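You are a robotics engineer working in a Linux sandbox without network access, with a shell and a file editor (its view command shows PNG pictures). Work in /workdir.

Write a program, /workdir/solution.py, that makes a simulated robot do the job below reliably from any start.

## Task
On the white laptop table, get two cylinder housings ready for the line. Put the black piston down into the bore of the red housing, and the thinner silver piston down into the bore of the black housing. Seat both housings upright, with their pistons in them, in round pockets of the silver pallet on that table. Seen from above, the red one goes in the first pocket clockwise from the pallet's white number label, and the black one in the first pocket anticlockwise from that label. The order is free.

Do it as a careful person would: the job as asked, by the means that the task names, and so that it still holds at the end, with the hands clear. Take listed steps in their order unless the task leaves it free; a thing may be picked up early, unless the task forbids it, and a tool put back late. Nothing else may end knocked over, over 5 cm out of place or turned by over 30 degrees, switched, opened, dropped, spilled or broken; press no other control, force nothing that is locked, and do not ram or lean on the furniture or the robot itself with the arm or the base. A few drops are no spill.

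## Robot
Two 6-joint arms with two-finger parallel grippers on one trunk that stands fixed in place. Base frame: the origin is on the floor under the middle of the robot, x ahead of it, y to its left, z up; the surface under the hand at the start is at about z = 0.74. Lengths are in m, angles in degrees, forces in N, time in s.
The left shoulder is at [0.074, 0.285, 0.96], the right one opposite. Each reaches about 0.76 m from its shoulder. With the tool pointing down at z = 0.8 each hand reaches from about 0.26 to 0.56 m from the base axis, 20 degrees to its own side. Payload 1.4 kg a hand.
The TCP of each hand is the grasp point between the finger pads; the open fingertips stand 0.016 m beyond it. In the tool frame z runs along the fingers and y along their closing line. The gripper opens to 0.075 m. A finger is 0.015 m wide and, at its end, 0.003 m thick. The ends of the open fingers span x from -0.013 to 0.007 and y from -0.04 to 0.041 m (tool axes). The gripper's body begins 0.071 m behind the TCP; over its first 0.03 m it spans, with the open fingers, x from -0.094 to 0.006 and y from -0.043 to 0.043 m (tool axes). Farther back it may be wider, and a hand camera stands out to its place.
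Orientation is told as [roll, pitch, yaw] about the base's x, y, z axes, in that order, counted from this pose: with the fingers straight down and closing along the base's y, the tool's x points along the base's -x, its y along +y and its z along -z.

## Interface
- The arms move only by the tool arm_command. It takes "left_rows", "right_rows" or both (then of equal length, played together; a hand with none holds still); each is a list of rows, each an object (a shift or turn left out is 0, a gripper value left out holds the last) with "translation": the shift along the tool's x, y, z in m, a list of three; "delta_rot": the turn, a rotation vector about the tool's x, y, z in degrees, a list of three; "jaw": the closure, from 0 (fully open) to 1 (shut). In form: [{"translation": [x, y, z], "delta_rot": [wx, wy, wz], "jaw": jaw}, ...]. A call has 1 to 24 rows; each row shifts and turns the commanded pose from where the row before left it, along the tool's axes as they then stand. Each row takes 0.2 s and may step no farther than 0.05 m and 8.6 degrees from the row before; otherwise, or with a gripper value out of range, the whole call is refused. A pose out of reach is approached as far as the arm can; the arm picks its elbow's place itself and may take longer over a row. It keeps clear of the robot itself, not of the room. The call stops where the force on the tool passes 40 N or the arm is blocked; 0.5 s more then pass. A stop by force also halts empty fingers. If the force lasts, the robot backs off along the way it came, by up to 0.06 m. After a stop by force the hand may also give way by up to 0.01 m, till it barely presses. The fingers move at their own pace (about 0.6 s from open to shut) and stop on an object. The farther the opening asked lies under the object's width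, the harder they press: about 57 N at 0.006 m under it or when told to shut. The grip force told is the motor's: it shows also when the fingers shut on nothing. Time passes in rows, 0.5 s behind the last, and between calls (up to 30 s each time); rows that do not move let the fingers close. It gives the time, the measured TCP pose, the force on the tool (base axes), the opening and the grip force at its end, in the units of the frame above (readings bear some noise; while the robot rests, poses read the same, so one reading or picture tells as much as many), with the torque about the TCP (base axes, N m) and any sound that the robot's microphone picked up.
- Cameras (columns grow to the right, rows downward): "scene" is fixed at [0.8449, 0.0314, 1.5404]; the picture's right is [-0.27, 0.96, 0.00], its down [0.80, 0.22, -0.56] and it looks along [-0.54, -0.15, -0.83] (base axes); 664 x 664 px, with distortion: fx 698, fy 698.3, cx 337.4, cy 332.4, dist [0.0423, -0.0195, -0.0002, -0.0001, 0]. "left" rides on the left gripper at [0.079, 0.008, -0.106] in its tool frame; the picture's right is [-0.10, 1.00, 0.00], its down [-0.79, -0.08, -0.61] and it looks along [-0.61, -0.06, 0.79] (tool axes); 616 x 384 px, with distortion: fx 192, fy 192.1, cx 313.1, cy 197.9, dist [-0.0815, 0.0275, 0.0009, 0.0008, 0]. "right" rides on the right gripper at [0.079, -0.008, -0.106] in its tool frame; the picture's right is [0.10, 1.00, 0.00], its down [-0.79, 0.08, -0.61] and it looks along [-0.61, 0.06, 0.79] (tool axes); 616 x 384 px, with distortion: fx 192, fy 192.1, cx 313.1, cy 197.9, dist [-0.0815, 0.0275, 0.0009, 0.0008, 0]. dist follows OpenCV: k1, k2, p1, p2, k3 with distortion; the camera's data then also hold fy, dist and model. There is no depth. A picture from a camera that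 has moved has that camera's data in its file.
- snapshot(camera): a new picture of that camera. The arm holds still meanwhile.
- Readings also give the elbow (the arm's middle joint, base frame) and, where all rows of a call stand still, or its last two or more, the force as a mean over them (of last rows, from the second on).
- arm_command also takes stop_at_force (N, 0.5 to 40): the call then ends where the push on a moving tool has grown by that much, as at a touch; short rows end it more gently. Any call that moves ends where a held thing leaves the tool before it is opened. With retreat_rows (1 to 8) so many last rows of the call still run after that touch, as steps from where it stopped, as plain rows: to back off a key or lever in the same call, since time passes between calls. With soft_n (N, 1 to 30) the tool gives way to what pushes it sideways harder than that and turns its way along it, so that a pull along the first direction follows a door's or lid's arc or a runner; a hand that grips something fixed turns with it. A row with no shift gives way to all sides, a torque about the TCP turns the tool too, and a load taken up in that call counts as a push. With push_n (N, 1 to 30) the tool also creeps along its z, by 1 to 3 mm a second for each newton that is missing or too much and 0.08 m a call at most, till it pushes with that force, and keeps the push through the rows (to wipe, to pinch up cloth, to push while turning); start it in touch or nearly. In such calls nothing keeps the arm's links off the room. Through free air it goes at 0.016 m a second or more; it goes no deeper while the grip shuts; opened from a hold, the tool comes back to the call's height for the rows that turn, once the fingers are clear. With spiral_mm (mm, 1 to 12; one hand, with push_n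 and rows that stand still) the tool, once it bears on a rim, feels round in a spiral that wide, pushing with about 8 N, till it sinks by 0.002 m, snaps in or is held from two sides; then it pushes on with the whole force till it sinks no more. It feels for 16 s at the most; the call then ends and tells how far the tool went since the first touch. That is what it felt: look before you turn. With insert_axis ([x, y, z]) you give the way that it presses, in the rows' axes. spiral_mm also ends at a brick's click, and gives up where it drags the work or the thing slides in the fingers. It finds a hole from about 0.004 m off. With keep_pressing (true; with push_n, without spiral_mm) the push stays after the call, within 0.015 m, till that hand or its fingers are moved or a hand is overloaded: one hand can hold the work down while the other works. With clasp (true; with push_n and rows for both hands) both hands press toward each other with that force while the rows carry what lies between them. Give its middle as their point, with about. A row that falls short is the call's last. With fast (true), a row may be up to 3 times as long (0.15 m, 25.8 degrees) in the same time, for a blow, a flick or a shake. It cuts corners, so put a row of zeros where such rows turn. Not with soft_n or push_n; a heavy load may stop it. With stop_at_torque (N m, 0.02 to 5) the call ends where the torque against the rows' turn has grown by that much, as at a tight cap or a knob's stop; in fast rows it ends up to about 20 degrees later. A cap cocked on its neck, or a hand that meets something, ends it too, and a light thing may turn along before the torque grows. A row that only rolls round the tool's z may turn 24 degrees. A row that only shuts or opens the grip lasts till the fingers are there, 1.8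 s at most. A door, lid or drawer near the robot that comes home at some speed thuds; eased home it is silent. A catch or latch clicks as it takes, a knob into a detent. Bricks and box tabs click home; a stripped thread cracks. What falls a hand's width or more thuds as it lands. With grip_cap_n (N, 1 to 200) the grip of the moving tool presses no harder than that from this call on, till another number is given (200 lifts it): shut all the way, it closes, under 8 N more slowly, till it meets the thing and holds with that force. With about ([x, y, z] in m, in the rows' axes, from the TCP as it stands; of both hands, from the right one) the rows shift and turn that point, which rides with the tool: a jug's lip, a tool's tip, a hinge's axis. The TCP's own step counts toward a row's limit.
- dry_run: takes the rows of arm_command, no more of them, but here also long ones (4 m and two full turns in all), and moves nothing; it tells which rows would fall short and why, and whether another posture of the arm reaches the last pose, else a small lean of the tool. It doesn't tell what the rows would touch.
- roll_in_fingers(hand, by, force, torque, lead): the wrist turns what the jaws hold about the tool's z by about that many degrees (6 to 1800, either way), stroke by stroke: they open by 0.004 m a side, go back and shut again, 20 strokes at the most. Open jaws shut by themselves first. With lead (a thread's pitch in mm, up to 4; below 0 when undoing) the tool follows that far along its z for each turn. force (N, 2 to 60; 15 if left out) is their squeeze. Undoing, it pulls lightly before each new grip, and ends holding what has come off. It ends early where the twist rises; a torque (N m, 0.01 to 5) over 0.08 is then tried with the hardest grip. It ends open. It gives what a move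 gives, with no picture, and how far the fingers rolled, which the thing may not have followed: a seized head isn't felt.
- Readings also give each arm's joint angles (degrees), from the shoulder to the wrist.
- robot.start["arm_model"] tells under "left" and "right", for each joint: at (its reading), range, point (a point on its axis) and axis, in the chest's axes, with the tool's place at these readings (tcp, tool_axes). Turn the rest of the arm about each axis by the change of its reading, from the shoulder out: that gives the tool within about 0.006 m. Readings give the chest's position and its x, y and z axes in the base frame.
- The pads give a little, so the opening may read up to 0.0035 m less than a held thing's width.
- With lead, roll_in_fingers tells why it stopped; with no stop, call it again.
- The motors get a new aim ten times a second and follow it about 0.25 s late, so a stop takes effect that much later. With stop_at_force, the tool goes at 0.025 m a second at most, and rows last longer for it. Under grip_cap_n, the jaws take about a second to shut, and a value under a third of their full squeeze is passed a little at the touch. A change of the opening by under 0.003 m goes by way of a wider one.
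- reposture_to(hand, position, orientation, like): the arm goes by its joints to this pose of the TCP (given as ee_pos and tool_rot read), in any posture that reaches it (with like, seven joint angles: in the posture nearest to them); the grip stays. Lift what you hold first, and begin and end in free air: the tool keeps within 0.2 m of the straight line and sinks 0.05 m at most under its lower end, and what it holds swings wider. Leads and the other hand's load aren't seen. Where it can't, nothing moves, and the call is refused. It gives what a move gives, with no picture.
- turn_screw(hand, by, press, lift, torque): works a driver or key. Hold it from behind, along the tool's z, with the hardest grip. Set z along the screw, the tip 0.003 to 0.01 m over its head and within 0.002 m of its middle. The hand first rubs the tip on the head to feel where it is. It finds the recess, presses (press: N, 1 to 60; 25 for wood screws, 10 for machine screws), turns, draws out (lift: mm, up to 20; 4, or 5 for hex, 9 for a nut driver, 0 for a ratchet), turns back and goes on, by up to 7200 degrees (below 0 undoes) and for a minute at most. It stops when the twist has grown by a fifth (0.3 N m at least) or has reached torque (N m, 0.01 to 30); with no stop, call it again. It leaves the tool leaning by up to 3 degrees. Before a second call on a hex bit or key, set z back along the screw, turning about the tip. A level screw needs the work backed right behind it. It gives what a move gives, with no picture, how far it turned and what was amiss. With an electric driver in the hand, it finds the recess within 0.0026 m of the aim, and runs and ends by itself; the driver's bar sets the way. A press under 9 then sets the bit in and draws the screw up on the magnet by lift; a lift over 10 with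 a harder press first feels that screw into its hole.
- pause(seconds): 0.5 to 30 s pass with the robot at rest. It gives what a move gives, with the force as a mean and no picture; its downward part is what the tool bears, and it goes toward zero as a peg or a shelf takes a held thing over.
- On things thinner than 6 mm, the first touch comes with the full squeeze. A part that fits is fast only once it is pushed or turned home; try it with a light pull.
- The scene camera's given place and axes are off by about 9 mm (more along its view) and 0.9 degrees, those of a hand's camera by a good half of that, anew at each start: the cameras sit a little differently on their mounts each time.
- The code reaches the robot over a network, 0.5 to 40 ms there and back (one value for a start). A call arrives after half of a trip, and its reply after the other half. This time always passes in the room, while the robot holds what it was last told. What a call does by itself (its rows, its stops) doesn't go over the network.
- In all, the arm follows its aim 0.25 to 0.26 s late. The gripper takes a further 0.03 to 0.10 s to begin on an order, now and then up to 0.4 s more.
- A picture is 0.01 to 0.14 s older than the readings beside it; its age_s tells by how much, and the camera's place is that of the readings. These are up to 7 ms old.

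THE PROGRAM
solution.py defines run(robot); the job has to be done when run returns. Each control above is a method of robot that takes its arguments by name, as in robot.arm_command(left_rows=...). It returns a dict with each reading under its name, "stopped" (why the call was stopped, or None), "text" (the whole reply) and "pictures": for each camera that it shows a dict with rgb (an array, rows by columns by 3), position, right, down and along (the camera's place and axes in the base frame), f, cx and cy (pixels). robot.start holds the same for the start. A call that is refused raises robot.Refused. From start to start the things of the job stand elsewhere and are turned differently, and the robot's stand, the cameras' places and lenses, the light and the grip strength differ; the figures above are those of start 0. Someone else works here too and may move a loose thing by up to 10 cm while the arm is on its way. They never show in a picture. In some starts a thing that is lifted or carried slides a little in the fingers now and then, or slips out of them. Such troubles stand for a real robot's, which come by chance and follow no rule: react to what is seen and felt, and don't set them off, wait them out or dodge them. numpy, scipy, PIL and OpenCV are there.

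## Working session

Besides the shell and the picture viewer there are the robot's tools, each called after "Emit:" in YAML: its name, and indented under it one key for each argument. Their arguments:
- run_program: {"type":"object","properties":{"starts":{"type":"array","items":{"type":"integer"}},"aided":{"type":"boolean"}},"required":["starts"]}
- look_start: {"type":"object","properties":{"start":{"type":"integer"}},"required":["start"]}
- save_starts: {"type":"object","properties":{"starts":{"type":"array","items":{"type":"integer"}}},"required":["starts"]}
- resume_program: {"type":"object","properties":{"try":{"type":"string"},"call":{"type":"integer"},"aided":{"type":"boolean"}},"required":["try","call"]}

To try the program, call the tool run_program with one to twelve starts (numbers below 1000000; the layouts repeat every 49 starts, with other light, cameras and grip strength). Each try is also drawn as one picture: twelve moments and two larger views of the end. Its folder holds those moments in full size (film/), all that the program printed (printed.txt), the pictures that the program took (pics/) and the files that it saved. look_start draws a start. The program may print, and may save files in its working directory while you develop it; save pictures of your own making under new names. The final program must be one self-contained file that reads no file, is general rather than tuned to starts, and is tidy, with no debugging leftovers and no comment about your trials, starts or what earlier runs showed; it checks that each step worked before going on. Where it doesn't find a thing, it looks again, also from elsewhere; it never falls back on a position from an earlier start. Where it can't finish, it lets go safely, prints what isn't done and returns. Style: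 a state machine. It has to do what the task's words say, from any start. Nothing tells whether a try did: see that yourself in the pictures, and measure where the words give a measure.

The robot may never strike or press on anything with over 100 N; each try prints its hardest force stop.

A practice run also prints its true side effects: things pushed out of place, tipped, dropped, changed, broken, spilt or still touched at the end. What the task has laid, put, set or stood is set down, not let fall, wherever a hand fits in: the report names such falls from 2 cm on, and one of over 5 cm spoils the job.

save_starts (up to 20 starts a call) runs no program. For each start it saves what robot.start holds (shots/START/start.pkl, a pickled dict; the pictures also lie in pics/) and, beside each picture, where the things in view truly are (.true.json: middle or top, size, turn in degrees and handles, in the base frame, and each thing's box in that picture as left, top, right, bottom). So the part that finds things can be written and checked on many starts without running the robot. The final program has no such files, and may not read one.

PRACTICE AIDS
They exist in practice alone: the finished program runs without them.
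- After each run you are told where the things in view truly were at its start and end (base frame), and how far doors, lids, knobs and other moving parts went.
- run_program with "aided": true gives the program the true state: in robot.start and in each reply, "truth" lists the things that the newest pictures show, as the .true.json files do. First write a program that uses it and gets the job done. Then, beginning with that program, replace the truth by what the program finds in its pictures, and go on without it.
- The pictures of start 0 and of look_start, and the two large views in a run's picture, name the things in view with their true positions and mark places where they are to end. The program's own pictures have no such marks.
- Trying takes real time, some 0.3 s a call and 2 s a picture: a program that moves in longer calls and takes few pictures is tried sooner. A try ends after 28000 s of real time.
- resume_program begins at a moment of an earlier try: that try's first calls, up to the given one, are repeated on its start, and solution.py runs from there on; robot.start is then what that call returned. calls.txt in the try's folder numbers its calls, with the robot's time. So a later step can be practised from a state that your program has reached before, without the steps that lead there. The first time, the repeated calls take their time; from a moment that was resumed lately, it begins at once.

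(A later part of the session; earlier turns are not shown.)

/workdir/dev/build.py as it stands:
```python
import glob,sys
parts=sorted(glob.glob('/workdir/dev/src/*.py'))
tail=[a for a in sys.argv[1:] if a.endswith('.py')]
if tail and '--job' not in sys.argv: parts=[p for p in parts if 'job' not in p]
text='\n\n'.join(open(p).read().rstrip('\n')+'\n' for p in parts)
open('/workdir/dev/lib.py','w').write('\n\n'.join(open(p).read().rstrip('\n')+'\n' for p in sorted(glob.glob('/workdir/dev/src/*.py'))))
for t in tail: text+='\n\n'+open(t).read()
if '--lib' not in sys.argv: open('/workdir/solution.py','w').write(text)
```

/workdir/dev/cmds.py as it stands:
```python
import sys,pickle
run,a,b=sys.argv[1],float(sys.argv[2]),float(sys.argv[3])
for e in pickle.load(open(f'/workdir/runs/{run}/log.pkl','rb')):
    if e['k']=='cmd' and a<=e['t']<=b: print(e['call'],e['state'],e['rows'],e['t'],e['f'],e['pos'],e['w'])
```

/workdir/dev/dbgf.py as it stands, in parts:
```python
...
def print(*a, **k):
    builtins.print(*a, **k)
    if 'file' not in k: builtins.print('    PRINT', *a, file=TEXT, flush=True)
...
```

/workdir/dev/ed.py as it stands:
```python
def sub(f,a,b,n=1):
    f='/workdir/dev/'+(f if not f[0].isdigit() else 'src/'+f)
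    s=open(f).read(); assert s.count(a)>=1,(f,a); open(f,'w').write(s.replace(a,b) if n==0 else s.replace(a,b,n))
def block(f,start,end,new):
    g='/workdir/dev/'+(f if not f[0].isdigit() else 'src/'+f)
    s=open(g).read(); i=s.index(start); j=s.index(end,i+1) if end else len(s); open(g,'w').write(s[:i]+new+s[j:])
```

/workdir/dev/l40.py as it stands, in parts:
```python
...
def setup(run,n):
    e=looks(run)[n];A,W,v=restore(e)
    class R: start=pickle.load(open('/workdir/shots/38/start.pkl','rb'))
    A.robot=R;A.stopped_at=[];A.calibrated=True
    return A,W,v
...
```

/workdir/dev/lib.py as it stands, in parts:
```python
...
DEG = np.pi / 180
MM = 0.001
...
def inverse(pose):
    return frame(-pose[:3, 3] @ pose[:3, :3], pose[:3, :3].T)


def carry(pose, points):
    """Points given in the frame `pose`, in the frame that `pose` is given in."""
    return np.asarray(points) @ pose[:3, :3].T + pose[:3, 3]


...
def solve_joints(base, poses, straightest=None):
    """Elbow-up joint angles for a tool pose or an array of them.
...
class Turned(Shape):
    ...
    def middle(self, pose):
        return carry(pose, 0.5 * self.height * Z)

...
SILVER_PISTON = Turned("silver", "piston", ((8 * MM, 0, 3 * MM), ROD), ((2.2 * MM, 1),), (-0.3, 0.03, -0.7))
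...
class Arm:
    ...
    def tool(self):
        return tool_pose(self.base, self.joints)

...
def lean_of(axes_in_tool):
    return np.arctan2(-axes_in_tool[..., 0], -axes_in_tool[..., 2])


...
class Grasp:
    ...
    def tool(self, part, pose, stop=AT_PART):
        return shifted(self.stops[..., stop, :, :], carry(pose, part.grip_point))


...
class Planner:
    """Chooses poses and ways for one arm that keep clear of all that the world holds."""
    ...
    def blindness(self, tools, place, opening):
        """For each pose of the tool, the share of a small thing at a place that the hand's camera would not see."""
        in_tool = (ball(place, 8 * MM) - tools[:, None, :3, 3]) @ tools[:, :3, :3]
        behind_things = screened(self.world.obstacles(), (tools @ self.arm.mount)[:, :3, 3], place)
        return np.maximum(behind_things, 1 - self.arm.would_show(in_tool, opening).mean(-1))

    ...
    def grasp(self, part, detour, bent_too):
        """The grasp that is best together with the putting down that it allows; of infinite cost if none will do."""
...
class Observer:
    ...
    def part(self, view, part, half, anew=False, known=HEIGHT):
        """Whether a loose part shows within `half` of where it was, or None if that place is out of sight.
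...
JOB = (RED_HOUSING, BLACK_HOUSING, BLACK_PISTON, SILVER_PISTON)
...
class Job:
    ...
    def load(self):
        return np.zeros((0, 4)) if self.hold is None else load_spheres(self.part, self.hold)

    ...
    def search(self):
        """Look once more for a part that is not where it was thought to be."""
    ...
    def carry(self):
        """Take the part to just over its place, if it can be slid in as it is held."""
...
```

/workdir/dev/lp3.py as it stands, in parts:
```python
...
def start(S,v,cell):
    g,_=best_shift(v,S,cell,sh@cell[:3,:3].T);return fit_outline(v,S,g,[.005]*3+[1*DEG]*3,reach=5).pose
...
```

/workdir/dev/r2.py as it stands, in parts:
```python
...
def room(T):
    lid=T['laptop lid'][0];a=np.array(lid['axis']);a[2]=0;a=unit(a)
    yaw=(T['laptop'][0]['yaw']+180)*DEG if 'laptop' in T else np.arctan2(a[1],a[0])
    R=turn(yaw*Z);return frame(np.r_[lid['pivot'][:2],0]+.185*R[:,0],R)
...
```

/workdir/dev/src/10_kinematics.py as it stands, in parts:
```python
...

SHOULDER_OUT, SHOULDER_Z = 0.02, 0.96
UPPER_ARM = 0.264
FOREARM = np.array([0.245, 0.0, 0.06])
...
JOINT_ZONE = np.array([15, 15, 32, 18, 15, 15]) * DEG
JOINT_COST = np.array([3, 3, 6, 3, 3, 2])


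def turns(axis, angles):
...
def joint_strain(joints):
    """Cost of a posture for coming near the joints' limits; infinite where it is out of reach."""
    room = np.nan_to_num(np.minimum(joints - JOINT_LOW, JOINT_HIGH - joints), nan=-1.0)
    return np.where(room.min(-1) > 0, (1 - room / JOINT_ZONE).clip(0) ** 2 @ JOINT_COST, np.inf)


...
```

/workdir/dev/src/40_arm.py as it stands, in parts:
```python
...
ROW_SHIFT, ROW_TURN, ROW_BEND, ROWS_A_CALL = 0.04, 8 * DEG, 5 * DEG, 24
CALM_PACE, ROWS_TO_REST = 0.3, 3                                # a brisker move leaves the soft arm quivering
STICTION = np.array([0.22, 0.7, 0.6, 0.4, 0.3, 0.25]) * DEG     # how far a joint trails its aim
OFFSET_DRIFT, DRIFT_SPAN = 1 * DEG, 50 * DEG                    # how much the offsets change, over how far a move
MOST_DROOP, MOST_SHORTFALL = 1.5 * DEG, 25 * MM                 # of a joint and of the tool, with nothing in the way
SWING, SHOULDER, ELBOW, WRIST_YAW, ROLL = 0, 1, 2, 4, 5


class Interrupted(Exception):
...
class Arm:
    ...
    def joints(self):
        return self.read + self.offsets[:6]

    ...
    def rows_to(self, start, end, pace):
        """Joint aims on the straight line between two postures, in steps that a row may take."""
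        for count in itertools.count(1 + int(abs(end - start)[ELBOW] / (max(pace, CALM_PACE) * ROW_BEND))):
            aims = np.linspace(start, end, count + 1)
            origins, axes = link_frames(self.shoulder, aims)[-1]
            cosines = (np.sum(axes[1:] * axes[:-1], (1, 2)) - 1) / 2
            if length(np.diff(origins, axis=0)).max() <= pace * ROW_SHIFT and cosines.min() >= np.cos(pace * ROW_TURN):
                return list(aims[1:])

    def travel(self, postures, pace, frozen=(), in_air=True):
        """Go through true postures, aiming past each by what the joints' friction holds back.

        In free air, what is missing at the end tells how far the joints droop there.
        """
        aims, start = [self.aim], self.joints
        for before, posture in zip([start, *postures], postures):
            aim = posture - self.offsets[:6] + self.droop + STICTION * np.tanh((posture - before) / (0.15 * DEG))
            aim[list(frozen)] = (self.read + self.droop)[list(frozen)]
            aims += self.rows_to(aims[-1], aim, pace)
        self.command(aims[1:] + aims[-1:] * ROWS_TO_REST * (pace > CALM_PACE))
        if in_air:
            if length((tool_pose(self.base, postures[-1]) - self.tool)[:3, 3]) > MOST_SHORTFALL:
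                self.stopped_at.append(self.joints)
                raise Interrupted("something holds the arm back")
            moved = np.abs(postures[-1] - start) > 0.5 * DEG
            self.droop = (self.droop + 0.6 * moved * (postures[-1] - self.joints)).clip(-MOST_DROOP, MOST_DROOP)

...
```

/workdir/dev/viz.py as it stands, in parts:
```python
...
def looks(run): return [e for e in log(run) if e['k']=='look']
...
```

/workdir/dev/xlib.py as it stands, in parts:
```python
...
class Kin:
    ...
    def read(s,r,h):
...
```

```bash
cd /workdir/dev; grep -v "^      " ../runs/057_start332/log.txt | grep -n "" | grep -E "silver piston|PRINT|STOP|grasp cost|shut|short by|grasp error| lid " | cut -c1-190 | sed -n 1,140p
```

```text
8:    discover silver piston False False False
9:    discover silver piston True [506.5 359.7 740. ] 0
31:    grasp cost 1.6 lean 25 skew 0 far [ 0.  0. 60.] at [506.7 334.7 740. ] tilt 0
45:    grasp error (tool) [-0.4  0.4  0.6]
46:    shut () w 39.0 F 27.3 dt 4.1
81:    grasp cost 1.3 lean 30 skew 0 far [ 0.  0. 60.] at [645.  288.6 740. ] tilt 0
95:    grasp error (tool) [-1.8  1.1 -1.2]
96:    shut () w 39.2 F 28.5 dt 3.2
130: 157.0 c79 approach silver piston l w56.1 q[-42.  23. 114.   9.  -2.  -2.] cpu23
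131:    grasp cost 0.0 lean 40 skew 0 far [ 0.  0. 60.] at [506.5 359.7 740. ] tilt 0
135: 167.8 c83 search silver piston l w24.1 q[  7.  20. 123.  -7.  -1.  -1.] cpu23
138:    discover silver piston False False False
139: 167.8 c84 search silver piston l w24.1 q[  7.  20. 123.  -7.  -1.  -1.] cpu24
142:    discover silver piston False False False
143: 176.2 c86 search silver piston l w24.1 q[ 6. 39. 79. 47. -1. -3.] cpu25
145:    discover silver piston True [454.6 124.8 748.3] 98
146: 184.2 c89 choose silver piston l w24.1 q[ 30. -25.  95.  70.   0.  -0.] cpu28
147: 184.2 c89 examine silver piston l w24.1 q[ 30. -25.  95.  70.   0.  -0.] cpu28
152: 195.0 c92 choose silver piston l w24.1 q[-28.  11. 134.  -3.  -3.  -3.] cpu29
153: 195.0 c92 approach silver piston l w24.1 q[-28.  11. 134.  -3.  -3.  -3.] cpu42
154:    grasp cost 30.4 lean -39 skew -45 far [-12.6 -24.8  75.1] at [441.3 128.  748. ] tilt 89
158: 213.5 c96 examine silver piston l w24.1 q[-27.  11. 140. -19.   9.   4.] cpu43
162: 218.8 c98 search silver piston l w24.1 q[-35.  21. 124.   2. -21. -33.] cpu43
165:    discover silver piston False False False
166: 226.7 c101 search silver piston l w24.1 q[-6. 47. 67. 41. -2. -2.] cpu45
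169:    discover silver piston False False False
170: 231.9 c103 search silver piston l w24.1 q[-5. 56. 60. 15. -2. -2.] cpu46
171:    short by 10 [-0.  -0.2 -1.3  0.8  0.1  0.3]
174:    discover silver piston False False False
175: 238.4 c105 search silver piston l w24.1 q[ 1. 45. 67. 23. 15. 46.] cpu48
178:    discover silver piston False False False
179: 245.8 c107 search silver piston l w24.1 q[14. 42. 77. 48. -1. -2.] cpu49
182:    discover silver piston False False False
183: 252.4 c109 search silver piston l w24.1 q[-29.  32.  93.  41.  -1.  -3.] cpu50
186:    discover silver piston False False False
187: 259.5 c111 search silver piston l w24.1 q[ -7.   4. 130.  32.  -2.  -3.] cpu51
190:    discover silver piston False False False
191: 269.1 c114 search silver piston l w24.1 q[21. 55. 65. 10. -2. -2.] cpu53
194:    discover silver piston False False False
195: 280.4 c117 search silver piston l w24.1 q[-39.  53.  63.  25.  -2.  -2.] cpu56
196: 280.4 c117 tip_lid silver piston l w24.1 q[-39.  53.  63.  25.  -2.  -2.] cpu56
197: 280.4 c117 choose silver piston l w24.1 q[-39.  53.  63.  25.  -2.  -2.] cpu56
198: 280.4 c117 sight_lid silver piston l w24.1 q[-39.  53.  63.  25.  -2.  -2.] cpu56
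199:    short by 8 [ 0.1 -0.9 -0.   0.1  0.  -0.3]
203:    lid True 124.8 cell moved [ 1.3  0.2 -0.4] [('laptop lid', 125.1, [0.906, 0.146, 0.869], None)]
204: 289.8 c119 swing_lid silver piston l w24.1 q[-10.  33.  72.  22.  -2.  -1.] cpu57
209: 321.3 c129 sight_lid silver piston l w74.4 q[ -6.  41. 107. -57.  13.   4.] cpu57
213:    lid True 92.9 cell moved [-0.1 -0.1  0.1] [('laptop lid', 93.9, [0.861, 0.104, 0.892], None)]
214: 329.6 c132 swing_lid silver piston l w74.4 q[-22.  43.  54.  30. -19. -17.] cpu57
219: 353.4 c141 sight_lid silver piston l w74.8 q[ -1.  40. 104. -52.  30.   5.] cpu57
223:    lid True 81.4 cell moved [-0.3 -0.   0.1] [('laptop lid', 82.5, [0.843, 0.087, 0.891], None)]
224: 362.6 c144 choose silver piston l w74.8 q[-22.  43.  54.  30. -18. -17.] cpu58
225: 362.6 c144 examine silver piston l w74.8 q[-22.  43.  54.  30. -18. -17.] cpu59
229: 372.7 c147 search silver piston l w74.8 q[-35.  21. 125.   1. -22. -33.] cpu60
232:    discover silver piston False False False
233: 372.7 c148 search silver piston l w74.8 q[-35.  21. 125.   1. -22. -33.] cpu62
236:    discover silver piston False False False
237: 381.6 c150 search silver piston l w74.8 q[-29.  30.  95.  40.  -2.  -3.] cpu64
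239:    discover silver piston True [794.7 247.7 740. ] 0
240: 392.4 c153 choose silver piston l w74.8 q[ 30. -25.  95.  70.   0.   0.] cpu67
241: 392.4 c153 examine silver piston l w74.8 q[ 30. -25.  95.  70.   0.   0.] cpu68
247: 403.5 c156 choose silver piston l w74.8 q[-6. 41. 73. 22. -2. -2.] cpu68
248: 403.5 c156 tip_lid silver piston l w74.8 q[-6. 41. 73. 22. -2. -2.] cpu69
249: 403.5 c156 choose silver piston l w74.8 q[-6. 41. 73. 22. -2. -2.] cpu70
250: 403.5 c156 sight_lid silver piston l w74.8 q[-6. 41. 73. 22. -2. -2.] cpu70
251:    short by 9 [ 0.  -0.8 -0.1 -0.1  0.1  0.2]
255:    lid True 81.8 cell moved [ 0.5 -0.1 -0.1] [('laptop lid', 82.5, [0.843, 0.087, 0.891], None)]
256: 409.3 c158 swing_lid silver piston l w74.8 q[-15.  40.  63.  25.  -2.  -2.] cpu70
261: 434.6 c168 sight_lid silver piston l w74.7 q[-10.  39. 121. -71.  21.  12.] cpu70
265:    lid True 51.2 cell moved [ 6.2 -0.9  0.2] [('laptop lid', 51.8, [0.799, 0.046, 0.867], None)]
266: 439.5 c170 choose silver piston l w74.7 q[-19.  14.  98.  13.  -2.  -2.] cpu71
267: 439.5 c170 examine silver piston l w74.7 q[-19.  14.  98.  13.  -2.  -2.] cpu71
273: 446.6 c172 choose silver piston l w74.7 q[-1. 55. 61. 16. 12. 12.] cpu72
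274: 446.6 c172 approach silver piston l w74.7 q[-1. 55. 61. 16. 12. 12.] cpu81
275:    grasp cost 14.1 lean 57 skew 18 far [-65.4  48.   90.9] at [797.3 248.3 740. ] tilt 0
276:    short by 11 [-0.  -1.1  0.4 -0.3  0.   0.2]
288: 477.7 c183 grip silver piston l w24.6 q[-4. 86. 27.  4. 13. 29.] cpu81
289:    grasp error (tool) [-2.5  2.1  1.8]
290:    shut () w 6.9 F 0.2 dt 2.8
291:    shut () w 0.1 F 0.2 dt 1.8
292:    short by 12 [-0.  -0.9  0.2 -0.9  0.1 -0.1]
293: 491.9 c192 examine silver piston l w24.1 q[  1.  52.  76. -11.  15.  33.] cpu81
299: 494.9 c194 choose silver piston l w24.1 q[-1. 55. 60. 17. 12. 13.] cpu82
300: 494.9 c194 approach silver piston l w24.1 q[-1. 55. 60. 17. 12. 13.] cpu89
301:    grasp cost 23.5 lean 52 skew -39 far [-74.2  79.5  60.4] at [805.7 231.7 740. ] tilt 0
306:    short by 9 [-0.2  0.5  0.2  0.1 -0.2  0.2]
313: 527.0 c208 grip silver piston l w24.1 q[ -3.  88.  29.  -1.   2. -45.] cpu90
314:    grasp error (tool) [-1.4 -1.1  2.9]
315:    shut () w 7.4 F 0.0 dt 3.6
316:    shut () w 0.0 F 0.1 dt 1.8
317:    short by 15 [-0.1 -1.2  0.7 -1.7 -0.2  0.4]
318: 542.4 c217 examine silver piston l w24.4 q[  7.  58.  82. -29.  15. -39.] cpu90
319:    short by 10 [-0.2  0.6  0.5 -0.2 -0.4  0. ]
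325: 546.8 c219 choose silver piston l w24.4 q[-2. 58. 54. 20. 13. 13.] cpu90
326: 546.8 c219 approach silver piston l w24.4 q[-2. 58. 54. 20. 13. 13.] cpu97
327:    grasp cost 27.0 lean 52 skew -40 far [-58.2  45.6  77.1] at [811.3 234.8 740. ] tilt 0
338: 575.1 c231 grip silver piston l w24.0 q[ -3.  88.  29.  -2.   0. -47.] cpu98
339:    grasp error (tool) [-0.5 -0.2 -0.4]
340:    shut () w 6.9 F 0.1 dt 3.6
341:    STOP/SOUND stopped in row 1 (left hand): the force on the tool passed its limit at 40 N (the readings are from after the stop); the commanded pose is now the measured one [] [12.3, -
342:    PRINT grip: stopped in row 1 (left hand): the force on the tool passed its limit at 40 N (the readings are from after the stop); the commanded pose is now the measured one
343: 579.5 c235 recover silver piston l w6.9 q[ -3.  90.  27.  -1.   0. -47.] cpu98
345:    short by 16 [ 0.2 -1.7  1.3 -1.6 -0.   0.1]
347: 591.9 c242 choose silver piston l w23.9 q[  3.  58.  70. -15.  11. -39.] cpu98
348: 591.9 c242 examine silver piston l w23.9 q[  3.  58.  70. -15.  11. -39.] cpu98
354: 596.3 c244 choose silver piston l w23.9 q[-1. 55. 66.  6. 14. 12.] cpu99
355: 596.3 c244 approach silver piston l w23.9 q[-1. 55. 66.  6. 14. 12.] cpu106
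356:    grasp cost 33.9 lean 50 skew -49 far [-57.5  77.7  84.7] at [814.2 231.5 740. ] tilt 0
357:    short by 9 [ 0.2  0.9 -0.2 -0.2 -0.1 -0.2]
368:    short by 8 [-0.1 -0.8  0.1  0.1 -0.1  0. ]
369: 626.4 c256 grip silver piston l w23.8 q[ -1.  91.  28.  -7.   6. -54.] cpu107
370:    grasp error (tool) [3.8 5.9 3.5]
371:    shut () w 7.4 F 0.1 dt 3.7
372:    shut () w 0.0 F 0.1 dt 1.7
373:    short by 9 [-0.  -0.  -0.7 -0.5 -0.1  0. ]
374: 641.0 c265 examine silver piston l w24.3 q[  5.  59.  70. -16.   8. -44.] cpu107
380: 645.0 c267 choose silver piston l w24.3 q[-7. 47. 63. 26. -2. -2.] cpu107
381: 645.0 c267 approach silver piston l w24.3 q[-7. 47. 63. 26. -2. -2.] cpu116
382:    grasp cost 36.1 lean 32 skew -55 far [-53.5  62.5  49.6] at [820.  245.6 740. ] tilt 0
393: 674.9 c277 grip silver piston l w24.3 q[ -3.  89.  30.  -3.  -6. -73.] cpu117
394:    grasp error (tool) [-1.2 -1.2  2. ]
395:    shut () w 5.1 F 0.3 dt 2.0
396: 685.9 c283 search silver piston l w23.9 q[  4.  63.  71. -18.  -1. -69.] cpu117
399:    discover silver piston True [821.3 248.3 740. ] 0
400: 685.9 c284 choose silver piston l w23.9 q[  4.  63.  71. -18.  -1. -69.] cpu118
401: 685.9 c284 examine silver piston l w23.9 q[  4.  63.  71. -18.  -1. -69.] cpu119
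407: 694.0 c286 choose silver piston l w23.9 q[-0. 57. 63.  7. 14. 12.] cpu119
408: 694.0 c286 approach silver piston l w23.9 q[-0. 57. 63.  7. 14. 12.] cpu128
409:    grasp cost 38.0 lean 34 skew -55 far [-60.8  69.9  38.9] at [820.3 244.2 740. ] tilt 0
420: 726.9 c298 grip silver piston l w24.1 q[ -3.  90.  29.  -3.  -6. -72.] cpu129
421:    grasp error (tool) [0.5 3.2 2.4]
422:    shut () w 7.0 F 0.0 dt 3.6
423:    shut () w 0.1 F 0.2 dt 1.7
424:    STOP/SOUND stopped in row 1 (left hand): the force on the tool passed its limit at 40 N (the readings are from after the stop); the commanded pose is now the measured one [] [16.2, -
425:    PRINT grip: stopped in row 1 (left hand): the force on the tool passed its limit at 40 N (the readings are from after the stop); the commanded pose is now the measured one
426: 733.8 c305 recover silver piston l w16.0 q[ -3.  91.  29.  -1.  -6. -72.] cpu129
429: 745.8 c312 choose silver piston l w23.6 q[  5.  61.  74. -21.   1. -68.] cpu129
430: 745.8 c312 give_up silver piston l w23.6 q[  5.  61.  74. -21.   1. -68.] cpu130
431: 745.8 c312 choose silver piston l w23.6 q[  5.  61.  74. -21.   1. -68.] cpu130
433:    grasp cost 0.0 lean 35 skew 0 far [ 0.  0. 60.] at [540.9 430.9 740. ] tilt 0
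```

```bash
cd /workdir/dev; python cmds.py 057_start332 465 492; echo; python cmds.py 057_start332 520 543; echo; python cmds.py 057_start332 570 582; python - <<'E'
import pickle,glob
s=pickle.load(open(sorted(glob.glob('/workdir/shots/*/start.pkl'))[0],'rb'))
m=s['arm_model']['left']; print(m['range'], m['at'])
E
```

```text
177 approach 3 465.5 [3.0, 0.1, -2.9] [0.7182, 0.2906, 0.8732] 0.0248
178 approach 23 470.6 [-10.5, 0.8, 1.8] [0.7683, 0.2411, 0.8131] 0.0248
180 approach 12 474.7 [-12.9, 1.0, 1.8] [0.7832, 0.2376, 0.7896] 0.0248
182 approach 3 476.9 [-14.4, 0.7, 3.4] [0.7836, 0.2373, 0.7877] 0.0248
183 approach 1 477.7 [-10.8, -0.2, 4.5] [0.7844, 0.2374, 0.7869] 0.0246
184 grip 1 478.4 [4.1, -0.5, 0.7] [0.7845, 0.2381, 0.7869] 0.0247
185 grip 1 479.7 [-4.0, 0.5, 0.2] [0.7812, 0.2385, 0.7787] 0.0069
186 grip 1 480.5 [-3.8, 0.8, 1.3] [0.7813, 0.2385, 0.7788] 0.0069
187 grip 1 481.4 [12.5, -0.2, -1.8] [0.7783, 0.2394, 0.7721] 0.0069
188 grip 1 482.3 [6.5, -1.2, -1.2] [0.7778, 0.2393, 0.771] 0.0001
189 grip 1 483.1 [10.4, -0.6, -2.1] [0.7758, 0.2408, 0.7689] 0.0001
190 grip 1 484.0 [-9.7, 1.3, 2.5] [0.779, 0.2459, 0.7739] 0.0241
191 grip 14 487.3 [5.2, -0.6, -2.6] [0.7615, 0.2393, 0.796] 0.0241
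192 grip 20 491.9 [4.4, 0.1, -1.1] [0.716, 0.2887, 0.8732] 0.0241

205 approach 13 523.8 [-11.3, 0.7, 2.9] [0.7875, 0.2275, 0.7896] 0.0241
207 approach 4 526.2 [-15.0, 1.0, 3.6] [0.789, 0.2273, 0.7838] 0.0241
208 approach 1 527.0 [-15.9, 1.2, 3.7] [0.7906, 0.2271, 0.7868] 0.0241
209 grip 1 527.7 [14.5, -1.3, -4.4] [0.7834, 0.228, 0.7657] 0.0241
210 grip 1 529.9 [11.0, 0.3, -2.3] [0.7857, 0.2264, 0.7733] 0.0074
211 grip 1 530.6 [11.1, 0.6, -2.2] [0.7857, 0.2264, 0.7733] 0.0074
212 grip 1 531.4 [12.9, -0.7, -1.7] [0.7843, 0.2266, 0.7726] 0.0073
213 grip 1 532.4 [0.5, 0.4, 0.6] [0.783, 0.2268, 0.7716] 0.0
214 grip 1 533.2 [14.9, -0.6, -2.7] [0.7821, 0.2275, 0.7707] 0.0
215 grip 1 534.1 [9.6, 0.3, -0.9] [0.7847, 0.2214, 0.7777] 0.0241
216 grip 14 537.5 [8.6, -0.9, -3.5] [0.7664, 0.2387, 0.7916] 0.0244
217 grip 22 542.4 [6.0, -0.6, -2.3] [0.7114, 0.3091, 0.8409] 0.0244

227 approach 15 571.4 [-11.5, 0.5, 3.3] [0.7915, 0.2325, 0.7847] 0.0244
229 approach 2 573.4 [-11.2, 1.3, 3.1] [0.7915, 0.2322, 0.7835] 0.0244
230 approach 1 574.1 [10.0, 0.2, -0.4] [0.7927, 0.2322, 0.781] 0.0242
231 approach 2 575.1 [-1.0, 0.2, -0.4] [0.7933, 0.2321, 0.7868] 0.024
232 grip 1 575.8 [-13.8, 1.0, 3.3] [0.7911, 0.2325, 0.7824] 0.024
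233 grip 1 578.0 [6.5, -1.1, -1.7] [0.7914, 0.2321, 0.7781] 0.0069
234 grip 1 578.7 [8.1, 0.0, -0.9] [0.7912, 0.2321, 0.7776] 0.0069
235 grip 1 579.5 [12.3, -0.2, -2.6] [0.7905, 0.2344, 0.7725] 0.0069
237 recover 2 581.2 [-3.7, -0.1, 2.7] [0.7905, 0.2323, 0.7714] 0.0073
--
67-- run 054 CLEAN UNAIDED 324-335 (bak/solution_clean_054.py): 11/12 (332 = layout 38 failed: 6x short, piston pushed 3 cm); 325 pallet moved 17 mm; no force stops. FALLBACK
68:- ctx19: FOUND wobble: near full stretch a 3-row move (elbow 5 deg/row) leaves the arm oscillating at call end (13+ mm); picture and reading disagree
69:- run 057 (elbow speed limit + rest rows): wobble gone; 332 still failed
[[-148.0, 173.0], [-88.0, 118.0], [0.0, 0.0], [2.0, 175.0], [-88.0, 88.0], [2.0, 178.0], [-118.0, 118.0]] [46.97, 22.66, 0.0, 77.42, 79.62, 89.56, 46.68]
```

```bash
cd /workdir/dev; cat > /tmp/g.py <<'E'
import glob,re,collections
rows=[]
for f in sorted(glob.glob('/workdir/runs/0[345]*/log.txt')):
    L=open(f).read().split('\n'); cost=None
    for i,l in enumerate(L):
        m=re.search(r'grasp cost ([\d.]+) lean (-?\d+) skew (-?\d+)',l)
        if m: cost=m.groups()
        m=re.match(r'\s*[\d.]+ c\d+ grip (\w+ \w+) \w w[\d.]+ q\[(.*)\]',l)
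        if m:
            q=[float(x) for x in m.group(2).split()]
            nxt=next((re.match(r'\s*[\d.]+ c\d+ (\w+)',x).group(1) for x in L[i+1:] if re.match(r'\s*[\d.]+ c\d+ (\w+)',x)),None)
            run=f.split('/')[3]; lay=int(run.split('start')[1].split('_')[0])%49
            rows.append((q[2],m.group(1),nxt,run,lay,cost))
b=collections.defaultdict(lambda:[0,0])
for r in rows:
    k=min(int(r[0]//4*4),60); b[k][0]+=r[2]=='lift'; b[k][1]+=1
print(sorted(b.items()))
for r in sorted(rows):
    if r[0]<=38 and int(r[3][:3])>=44: print(r)
E
python /tmp/g.py
```

```text
[(24, [0, 3]), (28, [3, 9]), (32, [5, 13]), (36, [12, 22]), (40, [11, 14]), (44, [10, 10]), (48, [16, 18]), (52, [19, 20]), (56, [34, 35]), (60, [737, 744])]
(27.0, 'silver piston', 'examine', '057_start332', 38, ('14.1', '57', '18'))
(27.0, 'silver piston', 'recover', '053_start234', 38, ('42.4', '22', '-56'))
(27.0, 'silver piston', 'recover', '053_start234', 38, ('51.1', '30', '-60'))
(28.0, 'silver piston', 'examine', '057_start332', 38, ('33.9', '50', '-49'))
(29.0, 'black piston', 'lift', '050_start521', 31, ('17.7', '55', '-38'))
(29.0, 'silver piston', 'examine', '057_start332', 38, ('23.5', '52', '-39'))
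(29.0, 'silver piston', 'recover', '057_start332', 38, ('27.0', '52', '-40'))
(29.0, 'silver piston', 'recover', '057_start332', 38, ('38.0', '34', '-55'))
(30.0, 'silver piston', 'search', '057_start332', 38, ('36.1', '32', '-55'))
(31.0, 'black piston', 'lift', '044_start256', 11, ('2.5', '50', '0'))
(32.0, 'silver piston', 'examine', '053_start136', 38, ('12.1', '57', '19'))
(32.0, 'silver piston', 'lift', '053_start87', 38, ('14.0', '52', '-31'))
(33.0, 'black piston', 'examine', '051_start550', 11, ('1.6', '50', '0'))
(33.0, 'silver piston', 'lift', '053_start136', 38, ('15.0', '53', '-31'))
(34.0, 'black piston', 'lift', '046_start287', 42, ('11.7', '50', '25'))
(34.0, 'silver piston', 'examine', '052_start136', 38, ('14.1', '57', '24'))
(34.0, 'silver piston', 'examine', '052_start87', 38, ('19.7', '52', '-35'))
(35.0, 'silver piston', 'examine', '053_start234', 38, ('33.8', '9', '-52'))
(36.0, 'black piston', 'lift', '045_start276', 31, ('18.4', '57', '-37'))
(36.0, 'black piston', 'lift', '051_start514', 24, ('4.2', '50', '-16'))
(36.0, 'black piston', 'lift', '057_start514', 24, ('4.2', '50', '-16'))
(36.0, 'silver piston', 'examine', '052_start136', 38, ('18.8', '52', '-35'))
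(36.0, 'silver piston', 'examine', '052_start185', 38, ('33.4', '5', '-51'))
(36.0, 'silver piston', 'lift', '053_start38', 38, ('14.9', '52', '-31'))
(37.0, 'black piston', 'lift', '044_start264', 19, ('2.8', '50', '-8'))
(37.0, 'silver piston', 'examine', '052_start185', 38, ('39.3', '17', '-55'))
(37.0, 'silver piston', 'examine', '052_start87', 38, ('14.3', '52', '-32'))
(37.0, 'silver piston', 'examine', '053_start234', 38, ('25.2', '52', '-43'))
(37.0, 'silver piston', 'examine', '053_start234', 38, ('31.7', '50', '-45'))
```

```bash
cd /workdir/dev; cat > /tmp/e.py <<'E'
from ed import *
sub('40_arm.py','''CALM_PACE, ROWS_TO_REST = 0.3, 3                                # a brisker move leaves the soft arm quivering
''','''ROWS_TO_REST = 3                                                # a move leaves the soft arm quivering for a moment
''')
sub('40_arm.py','max(pace, CALM_PACE) * ROW_BEND','max(pace, 0.3) * ROW_BEND')
sub('40_arm.py','ROWS_TO_REST * (pace > CALM_PACE))','ROWS_TO_REST * in_air)')
sub('10_kinematics.py','''JOINT_COST = np.array([3, 3, 6, 3, 3, 2])
''','''JOINT_COST = np.array([3, 3, 6, 3, 3, 2])
STEADY_ELBOW = 34 * DEG                     # straighter than this, the arm shakes
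''')
sub('10_kinematics.py','''    return np.where(room.min(-1) > 0, (1 - room / JOINT_ZONE).clip(0) ** 2 @ JOINT_COST, np.inf)
''','''    costs = (1 - room / JOINT_ZONE).clip(0) ** 2 @ JOINT_COST + (STEADY_ELBOW - joints[..., ELBOW]).clip(0) / DEG
    return np.where(room.min(-1) > 0, costs, np.inf)
''')
sub('40_arm.py','''SWING, SHOULDER, ELBOW, WRIST_YAW, ROLL = 0, 1, 2, 4, 5
''','')
sub('10_kinematics.py','''SHOULDER_OUT, SHOULDER_Z = 0.02, 0.96
''','''SWING, SHOULDER, ELBOW, WRIST_YAW, ROLL = 0, 1, 2, 4, 5
SHOULDER_OUT, SHOULDER_Z = 0.02, 0.96
''')
E
PYTHONPATH=.:$PYTHONPATH python /tmp/e.py; python build.py --lib; cat l40.py; cat viz.py | head -60
```

```text
from viz import *
def setup(run,n):
    e=looks(run)[n];A,W,v=restore(e)
    class R: start=pickle.load(open('/workdir/shots/38/start.pkl','rb'))
    A.robot=R;A.stopped_at=[];A.calibrated=True
    return A,W,v
if __name__=='__main__':
  for run,n in (('052_start38',32),('052_start87',38)):
    A,W,v=setup(run,n);P=Planner(A,W);part=SILVER_PISTON;pose=W.parts[part]
    print(length((pose[:3,3]-A.base)[:2]),A.mount[:3,3])
    for skew in range(-40,41,8):
        aside,leans=grid(span(30*DEG,2*DEG),np.arange(40,70)*DEG).T
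        axes=turns(Z,bearing(pose[:3,3]-A.base)+aside)@turns(X,skew*DEG)@tool_axes(0,leans,0)
        T=frame(carry(pose,part.grip_point)-axes[...,2]*10*MM,axes)
        c=P.close_strain(T,.024,np.inf,without=[part],near_lid=True);ok=np.isfinite(c)
        b=np.ones(len(c));b[ok]=P.blindness(T[ok],part.middle(pose),.024)
        s=''
        for k in (c.argmin(),(c+30*b).argmin()):
            s+=f' | strain {c[k]:.1f} blind {b[k]:.2f} aside {aside[k]/DEG:.0f} lean {leans[k]/DEG:.0f} elbow {solve_joints(A.base,T[k])[2]/DEG:.0f} cam z {(T[k]@A.mount)[2,3]/MM-740:.0f}'
        print(skew,s)
from lib import *
from common import montage,load,truth
import pickle
np.set_printoptions(precision=2,suppress=True,linewidth=200)
def show(view,items,size=300,pad=8,gain=None,box=None):
    U=[];W=[]
    for shape,pose in items:
        e=shape.outline(carry(inverse(pose),view.eye));P,uv,n=in_picture(view,e,pose)
        off,st=nearest_steps(view.light@shape.channel,uv,n,e[:,9],1.5)
        U.append(uv);W.append(np.where(view.shows(uv),st**2/(st**2+shape.faint**2)/(1+(off/.375)**2),-1))
    uv=np.vstack(U);w=np.concatenate(W)
    c=(uv.min(0)+uv.max(0))/2;h=(uv.max(0)-uv.min(0)).max()/2+pad
    if box: c,h=np.array(box[:2]),box[2]
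    z=size/(2*h);lo=c-h
    im=cv2.warpAffine(view.rgb,np.float32([[z,0,-lo[0]*z],[0,z,-lo[1]*z]]),(size,size),flags=cv2.INTER_CUBIC).clip(0,255)
    im=(255*(im/255)**.6 if gain is None else np.clip(150+(im/(np.median(im.reshape(-1,3),0)+1)-1)*150*gain,0,255)).astype(np.uint8)
    for a,k in zip(uv,w): cv2.circle(im,tuple(((a-lo)*z*8).clip(-1e5,1e5).astype(int)),8,(0,255,0) if k>.3 else (255,0,0) if k>=0 else (0,0,255),-1,cv2.LINE_AA,3)
    return im

def view_of(e):
    v=View.__new__(View);vars(v).update(e['view']);v.rgb=e['rgb'].astype(np.float32);v.light=(v.rgb/255)**GAMMA;v.smoothed=functools.cache(lambda c:cv2.GaussianBlur(v.rgb@np.float32(c),(0,0),.8));return v
def log(run): return pickle.load(open(f'/workdir/runs/{run}/log.pkl','rb'))
NAMED={str(p):p for p in PARTS}
def looks(run): return [e for e in log(run) if e['k']=='look']
def tr(e,name,k=0):
    t=[t for t in e['truth'] if t['name']==name]
    return t[k] if len(t)>k else None
def restore(e):
    A=Arm.__new__(Arm);A.side=e['kind']
    if 'read' in e: A.read=e['read'];A.width=e['width'];A.mount=e['mount'];A.offsets=e['offsets'].copy();A.doubt=e['doubt'].copy();A.shoulder=e['shoulder']
    W=World();W.cell=e['cell'];W.pallet=e['pallet'];W.laptop=Laptop(e.get('laptop',125*DEG));W.parts={NAMED[k]:v for k,v in e['parts'].items()};W.placed={NAMED[k] for k in e['placed']}
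    return A,W,view_of(e)
def true_part(e,part):
    ts=e['truth'] or []
    name={'black housing':'small-bore housing','black piston':'large piston','silver piston':'small piston'}.get(str(part),'large-bore housing')
    c=[t for t in ts if t['name']==name]
    if name=='large-bore housing':
        r=tr(e,'housing red')
        if r is None: return None if part==RED_HOUSING or len(c)!=1 else c[0]
        near=[t for t in c if length(np.subtract(t['centre'],r['top']))<.02]
        c=near if part==RED_HOUSING else [t for t in c if t not in near]
    return c[0] if c else None
```

```bash
cd /workdir/dev; cat src/55_world.py; cat > /tmp/t.py <<'E'
from l40 import *
import time
L=looks('057_start332')
ns=[e['n'] for e in L if e['state']=='examine' and e['part']=='silver piston']
print(ns)
n=[e['n'] for e in L if e['state']=='examine' and 439<e['t']<447][0]
for rm in (0,1):
    A,W,v=setup('057_start332',n+1);P=Planner(A,W);part=SILVER_PISTON
    print({str(k):(carry(inverse(W.cell),p[:3,3])/MM).round() for k,p in W.parts.items()}, carry(inverse(W.cell),A.base)/MM)
    if rm:
        for k in list(W.parts):
            if k not in JOB: W.parts.pop(k)
    g=P.grasp(part,6,True);T=g.tool(part,W.parts[part]);ax=Z
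    print(rm,f'cost {g.cost:.1f} lean {lean_of(ax@T[:3,:3])/DEG:.0f} skew {np.arcsin(ax@T[:3,1])/DEG:.0f}',solve_joints(A.base,T)/DEG,P.blindness(T[None],part.middle(W.parts[part]),.024))
E
PYTHONPATH=.:$PYTHONPATH python /tmp/t.py
```

```text
# ---------------------------------------------------------------- what stands where

@dataclass
class Solid:
    """A box, or a cylinder about its z axis: the pose of its middle and its half sizes."""
    pose: np.ndarray
    half: np.ndarray
    is_round: bool = False

    def distance(self, points):
        local = np.abs((points - self.pose[:3, 3]) @ self.pose[:3, :3])
        beyond = [local[..., axis] - self.half[axis] for axis in range(3)]
        if self.is_round:
            beyond[:2] = [np.hypot(local[..., 0], local[..., 1]) - self.half[0]]
        return np.sqrt(sum(gap.clip(0) ** 2 for gap in beyond)) + np.maximum.reduce(beyond).clip(None, 0)

    def blocks(self, starts, ends):
        """Whether the straight ways between these points pass through it; a cylinder counts as a box."""
        start, step = (starts - self.pose[:3, 3]) @ self.pose[:3, :3], (ends - starts) @ self.pose[:3, :3] + 1e-12
        near, far = np.sort([(-self.half - start) / step, (self.half - start) / step], 0)
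        return np.maximum(near.max(-1), 0) < np.minimum(far.min(-1), 1)


def box(pose, low, high):
    """A box by two opposite corners, in mm in a frame."""
    low, high = np.array(low) * MM, np.array(high) * MM
    return Solid(pose @ frame((low + high) / 2), (high - low) / 2)


TABLE = box(frame(TABLE_Z * Z), (-900, -1200, -200), (1500, 1200, 0))
HOUSING_TOP_Z = Pallet.top_z - Pallet.pocket_depth + RED_HOUSING.height
FLOORS = (TABLE_Z, Pallet.top_z, HOUSING_TOP_Z, TABLE_Z + Cell.laptop_height)


class World:
    """The poses of the cell, the pallet and the parts, as far as they are known."""
    pocket_sides = {RED_HOUSING: -1, BLACK_HOUSING: 1}      # clockwise and anticlockwise from the label
    housing_for = {BLACK_PISTON: RED_HOUSING, SILVER_PISTON: BLACK_HOUSING}

    def __init__(self):
        self.cell = self.pallet = None
        self.trunk = frame()                        # the robot's base frame; the scene camera sets the world's
        self.laptop = Laptop()
        self.parts = {}
        self.handled, self.placed = set(), set()
        self.ends_told = set()                      # housings of which it has been seen which end is open
        self.failed_grips = defaultdict(list)       # of each part, the tool's axes
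        self.false_finds = defaultdict(list)        # of each part, places where it proved not to be

    def seat(self, part):
        """The pose in which a part is to end."""
        if part.kind == "housing":
            return self.pallet @ frame([*Pallet.pocket * [1, self.pocket_sides[part]], -Pallet.pocket_depth])
        housing = self.housing_for[part]
        return (self.parts[housing] if housing in self.placed else self.seat(housing)) @ frame(BORE_FLOOR * Z)

    def over_pallet(self, place):
        return self.pallet is not None and np.all(np.abs(carry(inverse(self.pallet), place)[:2]) < Pallet.half_size)

    def on_pallet(self):
        return {part: pose for part, pose in self.parts.items() if self.over_pallet(part.middle(pose))}

    def move_pallet(self, pose):
        """Take a new pose of the pallet; what stands on it goes with it."""
        pose = levelled(pose, Pallet.top_z)
        for part, before in self.on_pallet().items():
            self.parts[part] = pose @ inverse(self.pallet) @ before
        self.pallet = pose

    def floor_at(self, place):
        """Height of what a part would stand on at a place; None off the table."""
        if self.over_pallet(place):
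            seated = self.placed.intersection(self.pocket_sides)
            taken = any(length((self.seat(housing)[:3, 3] - place)[:2]) < housing.radius for housing in seated)
            return HOUSING_TOP_Z if taken else Pallet.top_z
        spot = tuple(map(float, carry(inverse(self.cell), place)[:2]))
        for area, height in ((Cell.laptop, Cell.laptop_height), (Cell.table, 0)):
            if cv2.pointPolygonTest(np.float32(area), spot, False) > 0:
                return TABLE_Z + height
        return None

    def furniture(self):
        """The laptop's base, plug and lead, the next station, and the robot's own beam, trunk and shoulders."""
        solids = [box(self.cell, (-370, -12, 0), (0, 250, 24)),
                  box(self.cell, (0, 152, 0), (36, 168, 30)),
                  box(self.cell, (445, -500, -200), (1200, 290, 85)),
                  box(self.trunk, (-60, -425, 825), (190, 425, 895)),
                  box(self.trunk, (-60, -60, 825), (60, 60, 1400))]
        for y in (-0.3, 0.3):
            solids.append(Solid(self.trunk @ frame([0.06, y, 0.985]), np.array([0.07, 0.07, 0.095]), True))
        for start, end in zip(Cell.lead, Cell.lead[1:]):
            stretch = self.cell @ frame([*start, 0], turn(bearing(end - start) * Z))
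            solids.append(box(stretch, (0, -4, 0), (length(end - start) / MM, 4, 15 if start[0] < 0.1 else 10)))
        return solids

    def screen_at(self, along):
        """The place half way up the laptop's screen that is so far from its near side."""
        return carry(self.cell @ self.laptop.lid, [-along, 0.11, 0])

    def lid_zone(self, laptop):
        """The space round and under a laptop's lid, which the hand enters only on the way to a grasp."""
        overhangs = laptop.angle > 100 * DEG
        return box(self.cell @ laptop.lid, (-370, -4, -14), (12, 262, 200 if overhangs else 14))

    def station_zone(self):
        """The space over the next station: its fittings stand in the arm's way there, but hide little."""
        return box(self.cell, (520, -500, 0), (1200, 290, 250))

    def obstacles(self, without=()):
        """All that stands on or over the table: the furniture, the laptop's lid, the pallet and the parts."""
        solids = self.furniture()
        if Screen not in without:
            solids.append(box(self.cell @ self.laptop.lid, (-370, -4, -4), (0, 250, 7)))
        if self.pallet is not None:
            solids.append(box(self.pallet, (*-Pallet.half_size / MM, -41), (*Pallet.half_size / MM, 0)))
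        for part, pose in self.parts.items():
            if part not in without:
                half = np.array([part.radius, part.radius, 0.5 * part.height])
                solids.append(Solid(pose @ frame(half[2] * Z), half, True))
        return solids


def ball(place, size):
    return place + size * np.r_[np.eye(3), -np.eye(3)]


def screened(solids, eyes, place, size=10 * MM):
    """For each eye, the share of a ball round a place that those solids hide which are not at the place itself."""
    others = [solid for solid in solids if solid.distance(place) > 3 * MM]
    return np.any([solid.blocks(ball(place, size), eyes[..., None, :]) for solid in others], 0).mean(-1)
[23, 25, 37, 41, 44, 48, 52, 56, 60, 65]
{'silver housing': array([ 60., -45.,   0.]), 'black piston': array([281.,  13.,   0.]), 'silver piston': array([-28., -49.,   0.]), 'black housing': array([ -7., 396.,  37.]), 'red housing': array([104., 391.,  37.])} [501.   443.21 220.  ]
0 cost 14.3 lean 58 skew 21 [-1.57 83.73 34.48  3.37 18.08 35.39] [1.]
{'silver housing': array([ 60., -45.,   0.]), 'black piston': array([281.,  13.,   0.]), 'silver piston': array([-28., -49.,   0.]), 'black housing': array([ -7., 396.,  37.]), 'red housing': array([104., 391.,  37.])} [501.   443.21 220.  ]
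1 cost 13.8 lean 58 skew 23 [-1.23 83.57 35.29  2.72 19.93 38.48] [0.]
```

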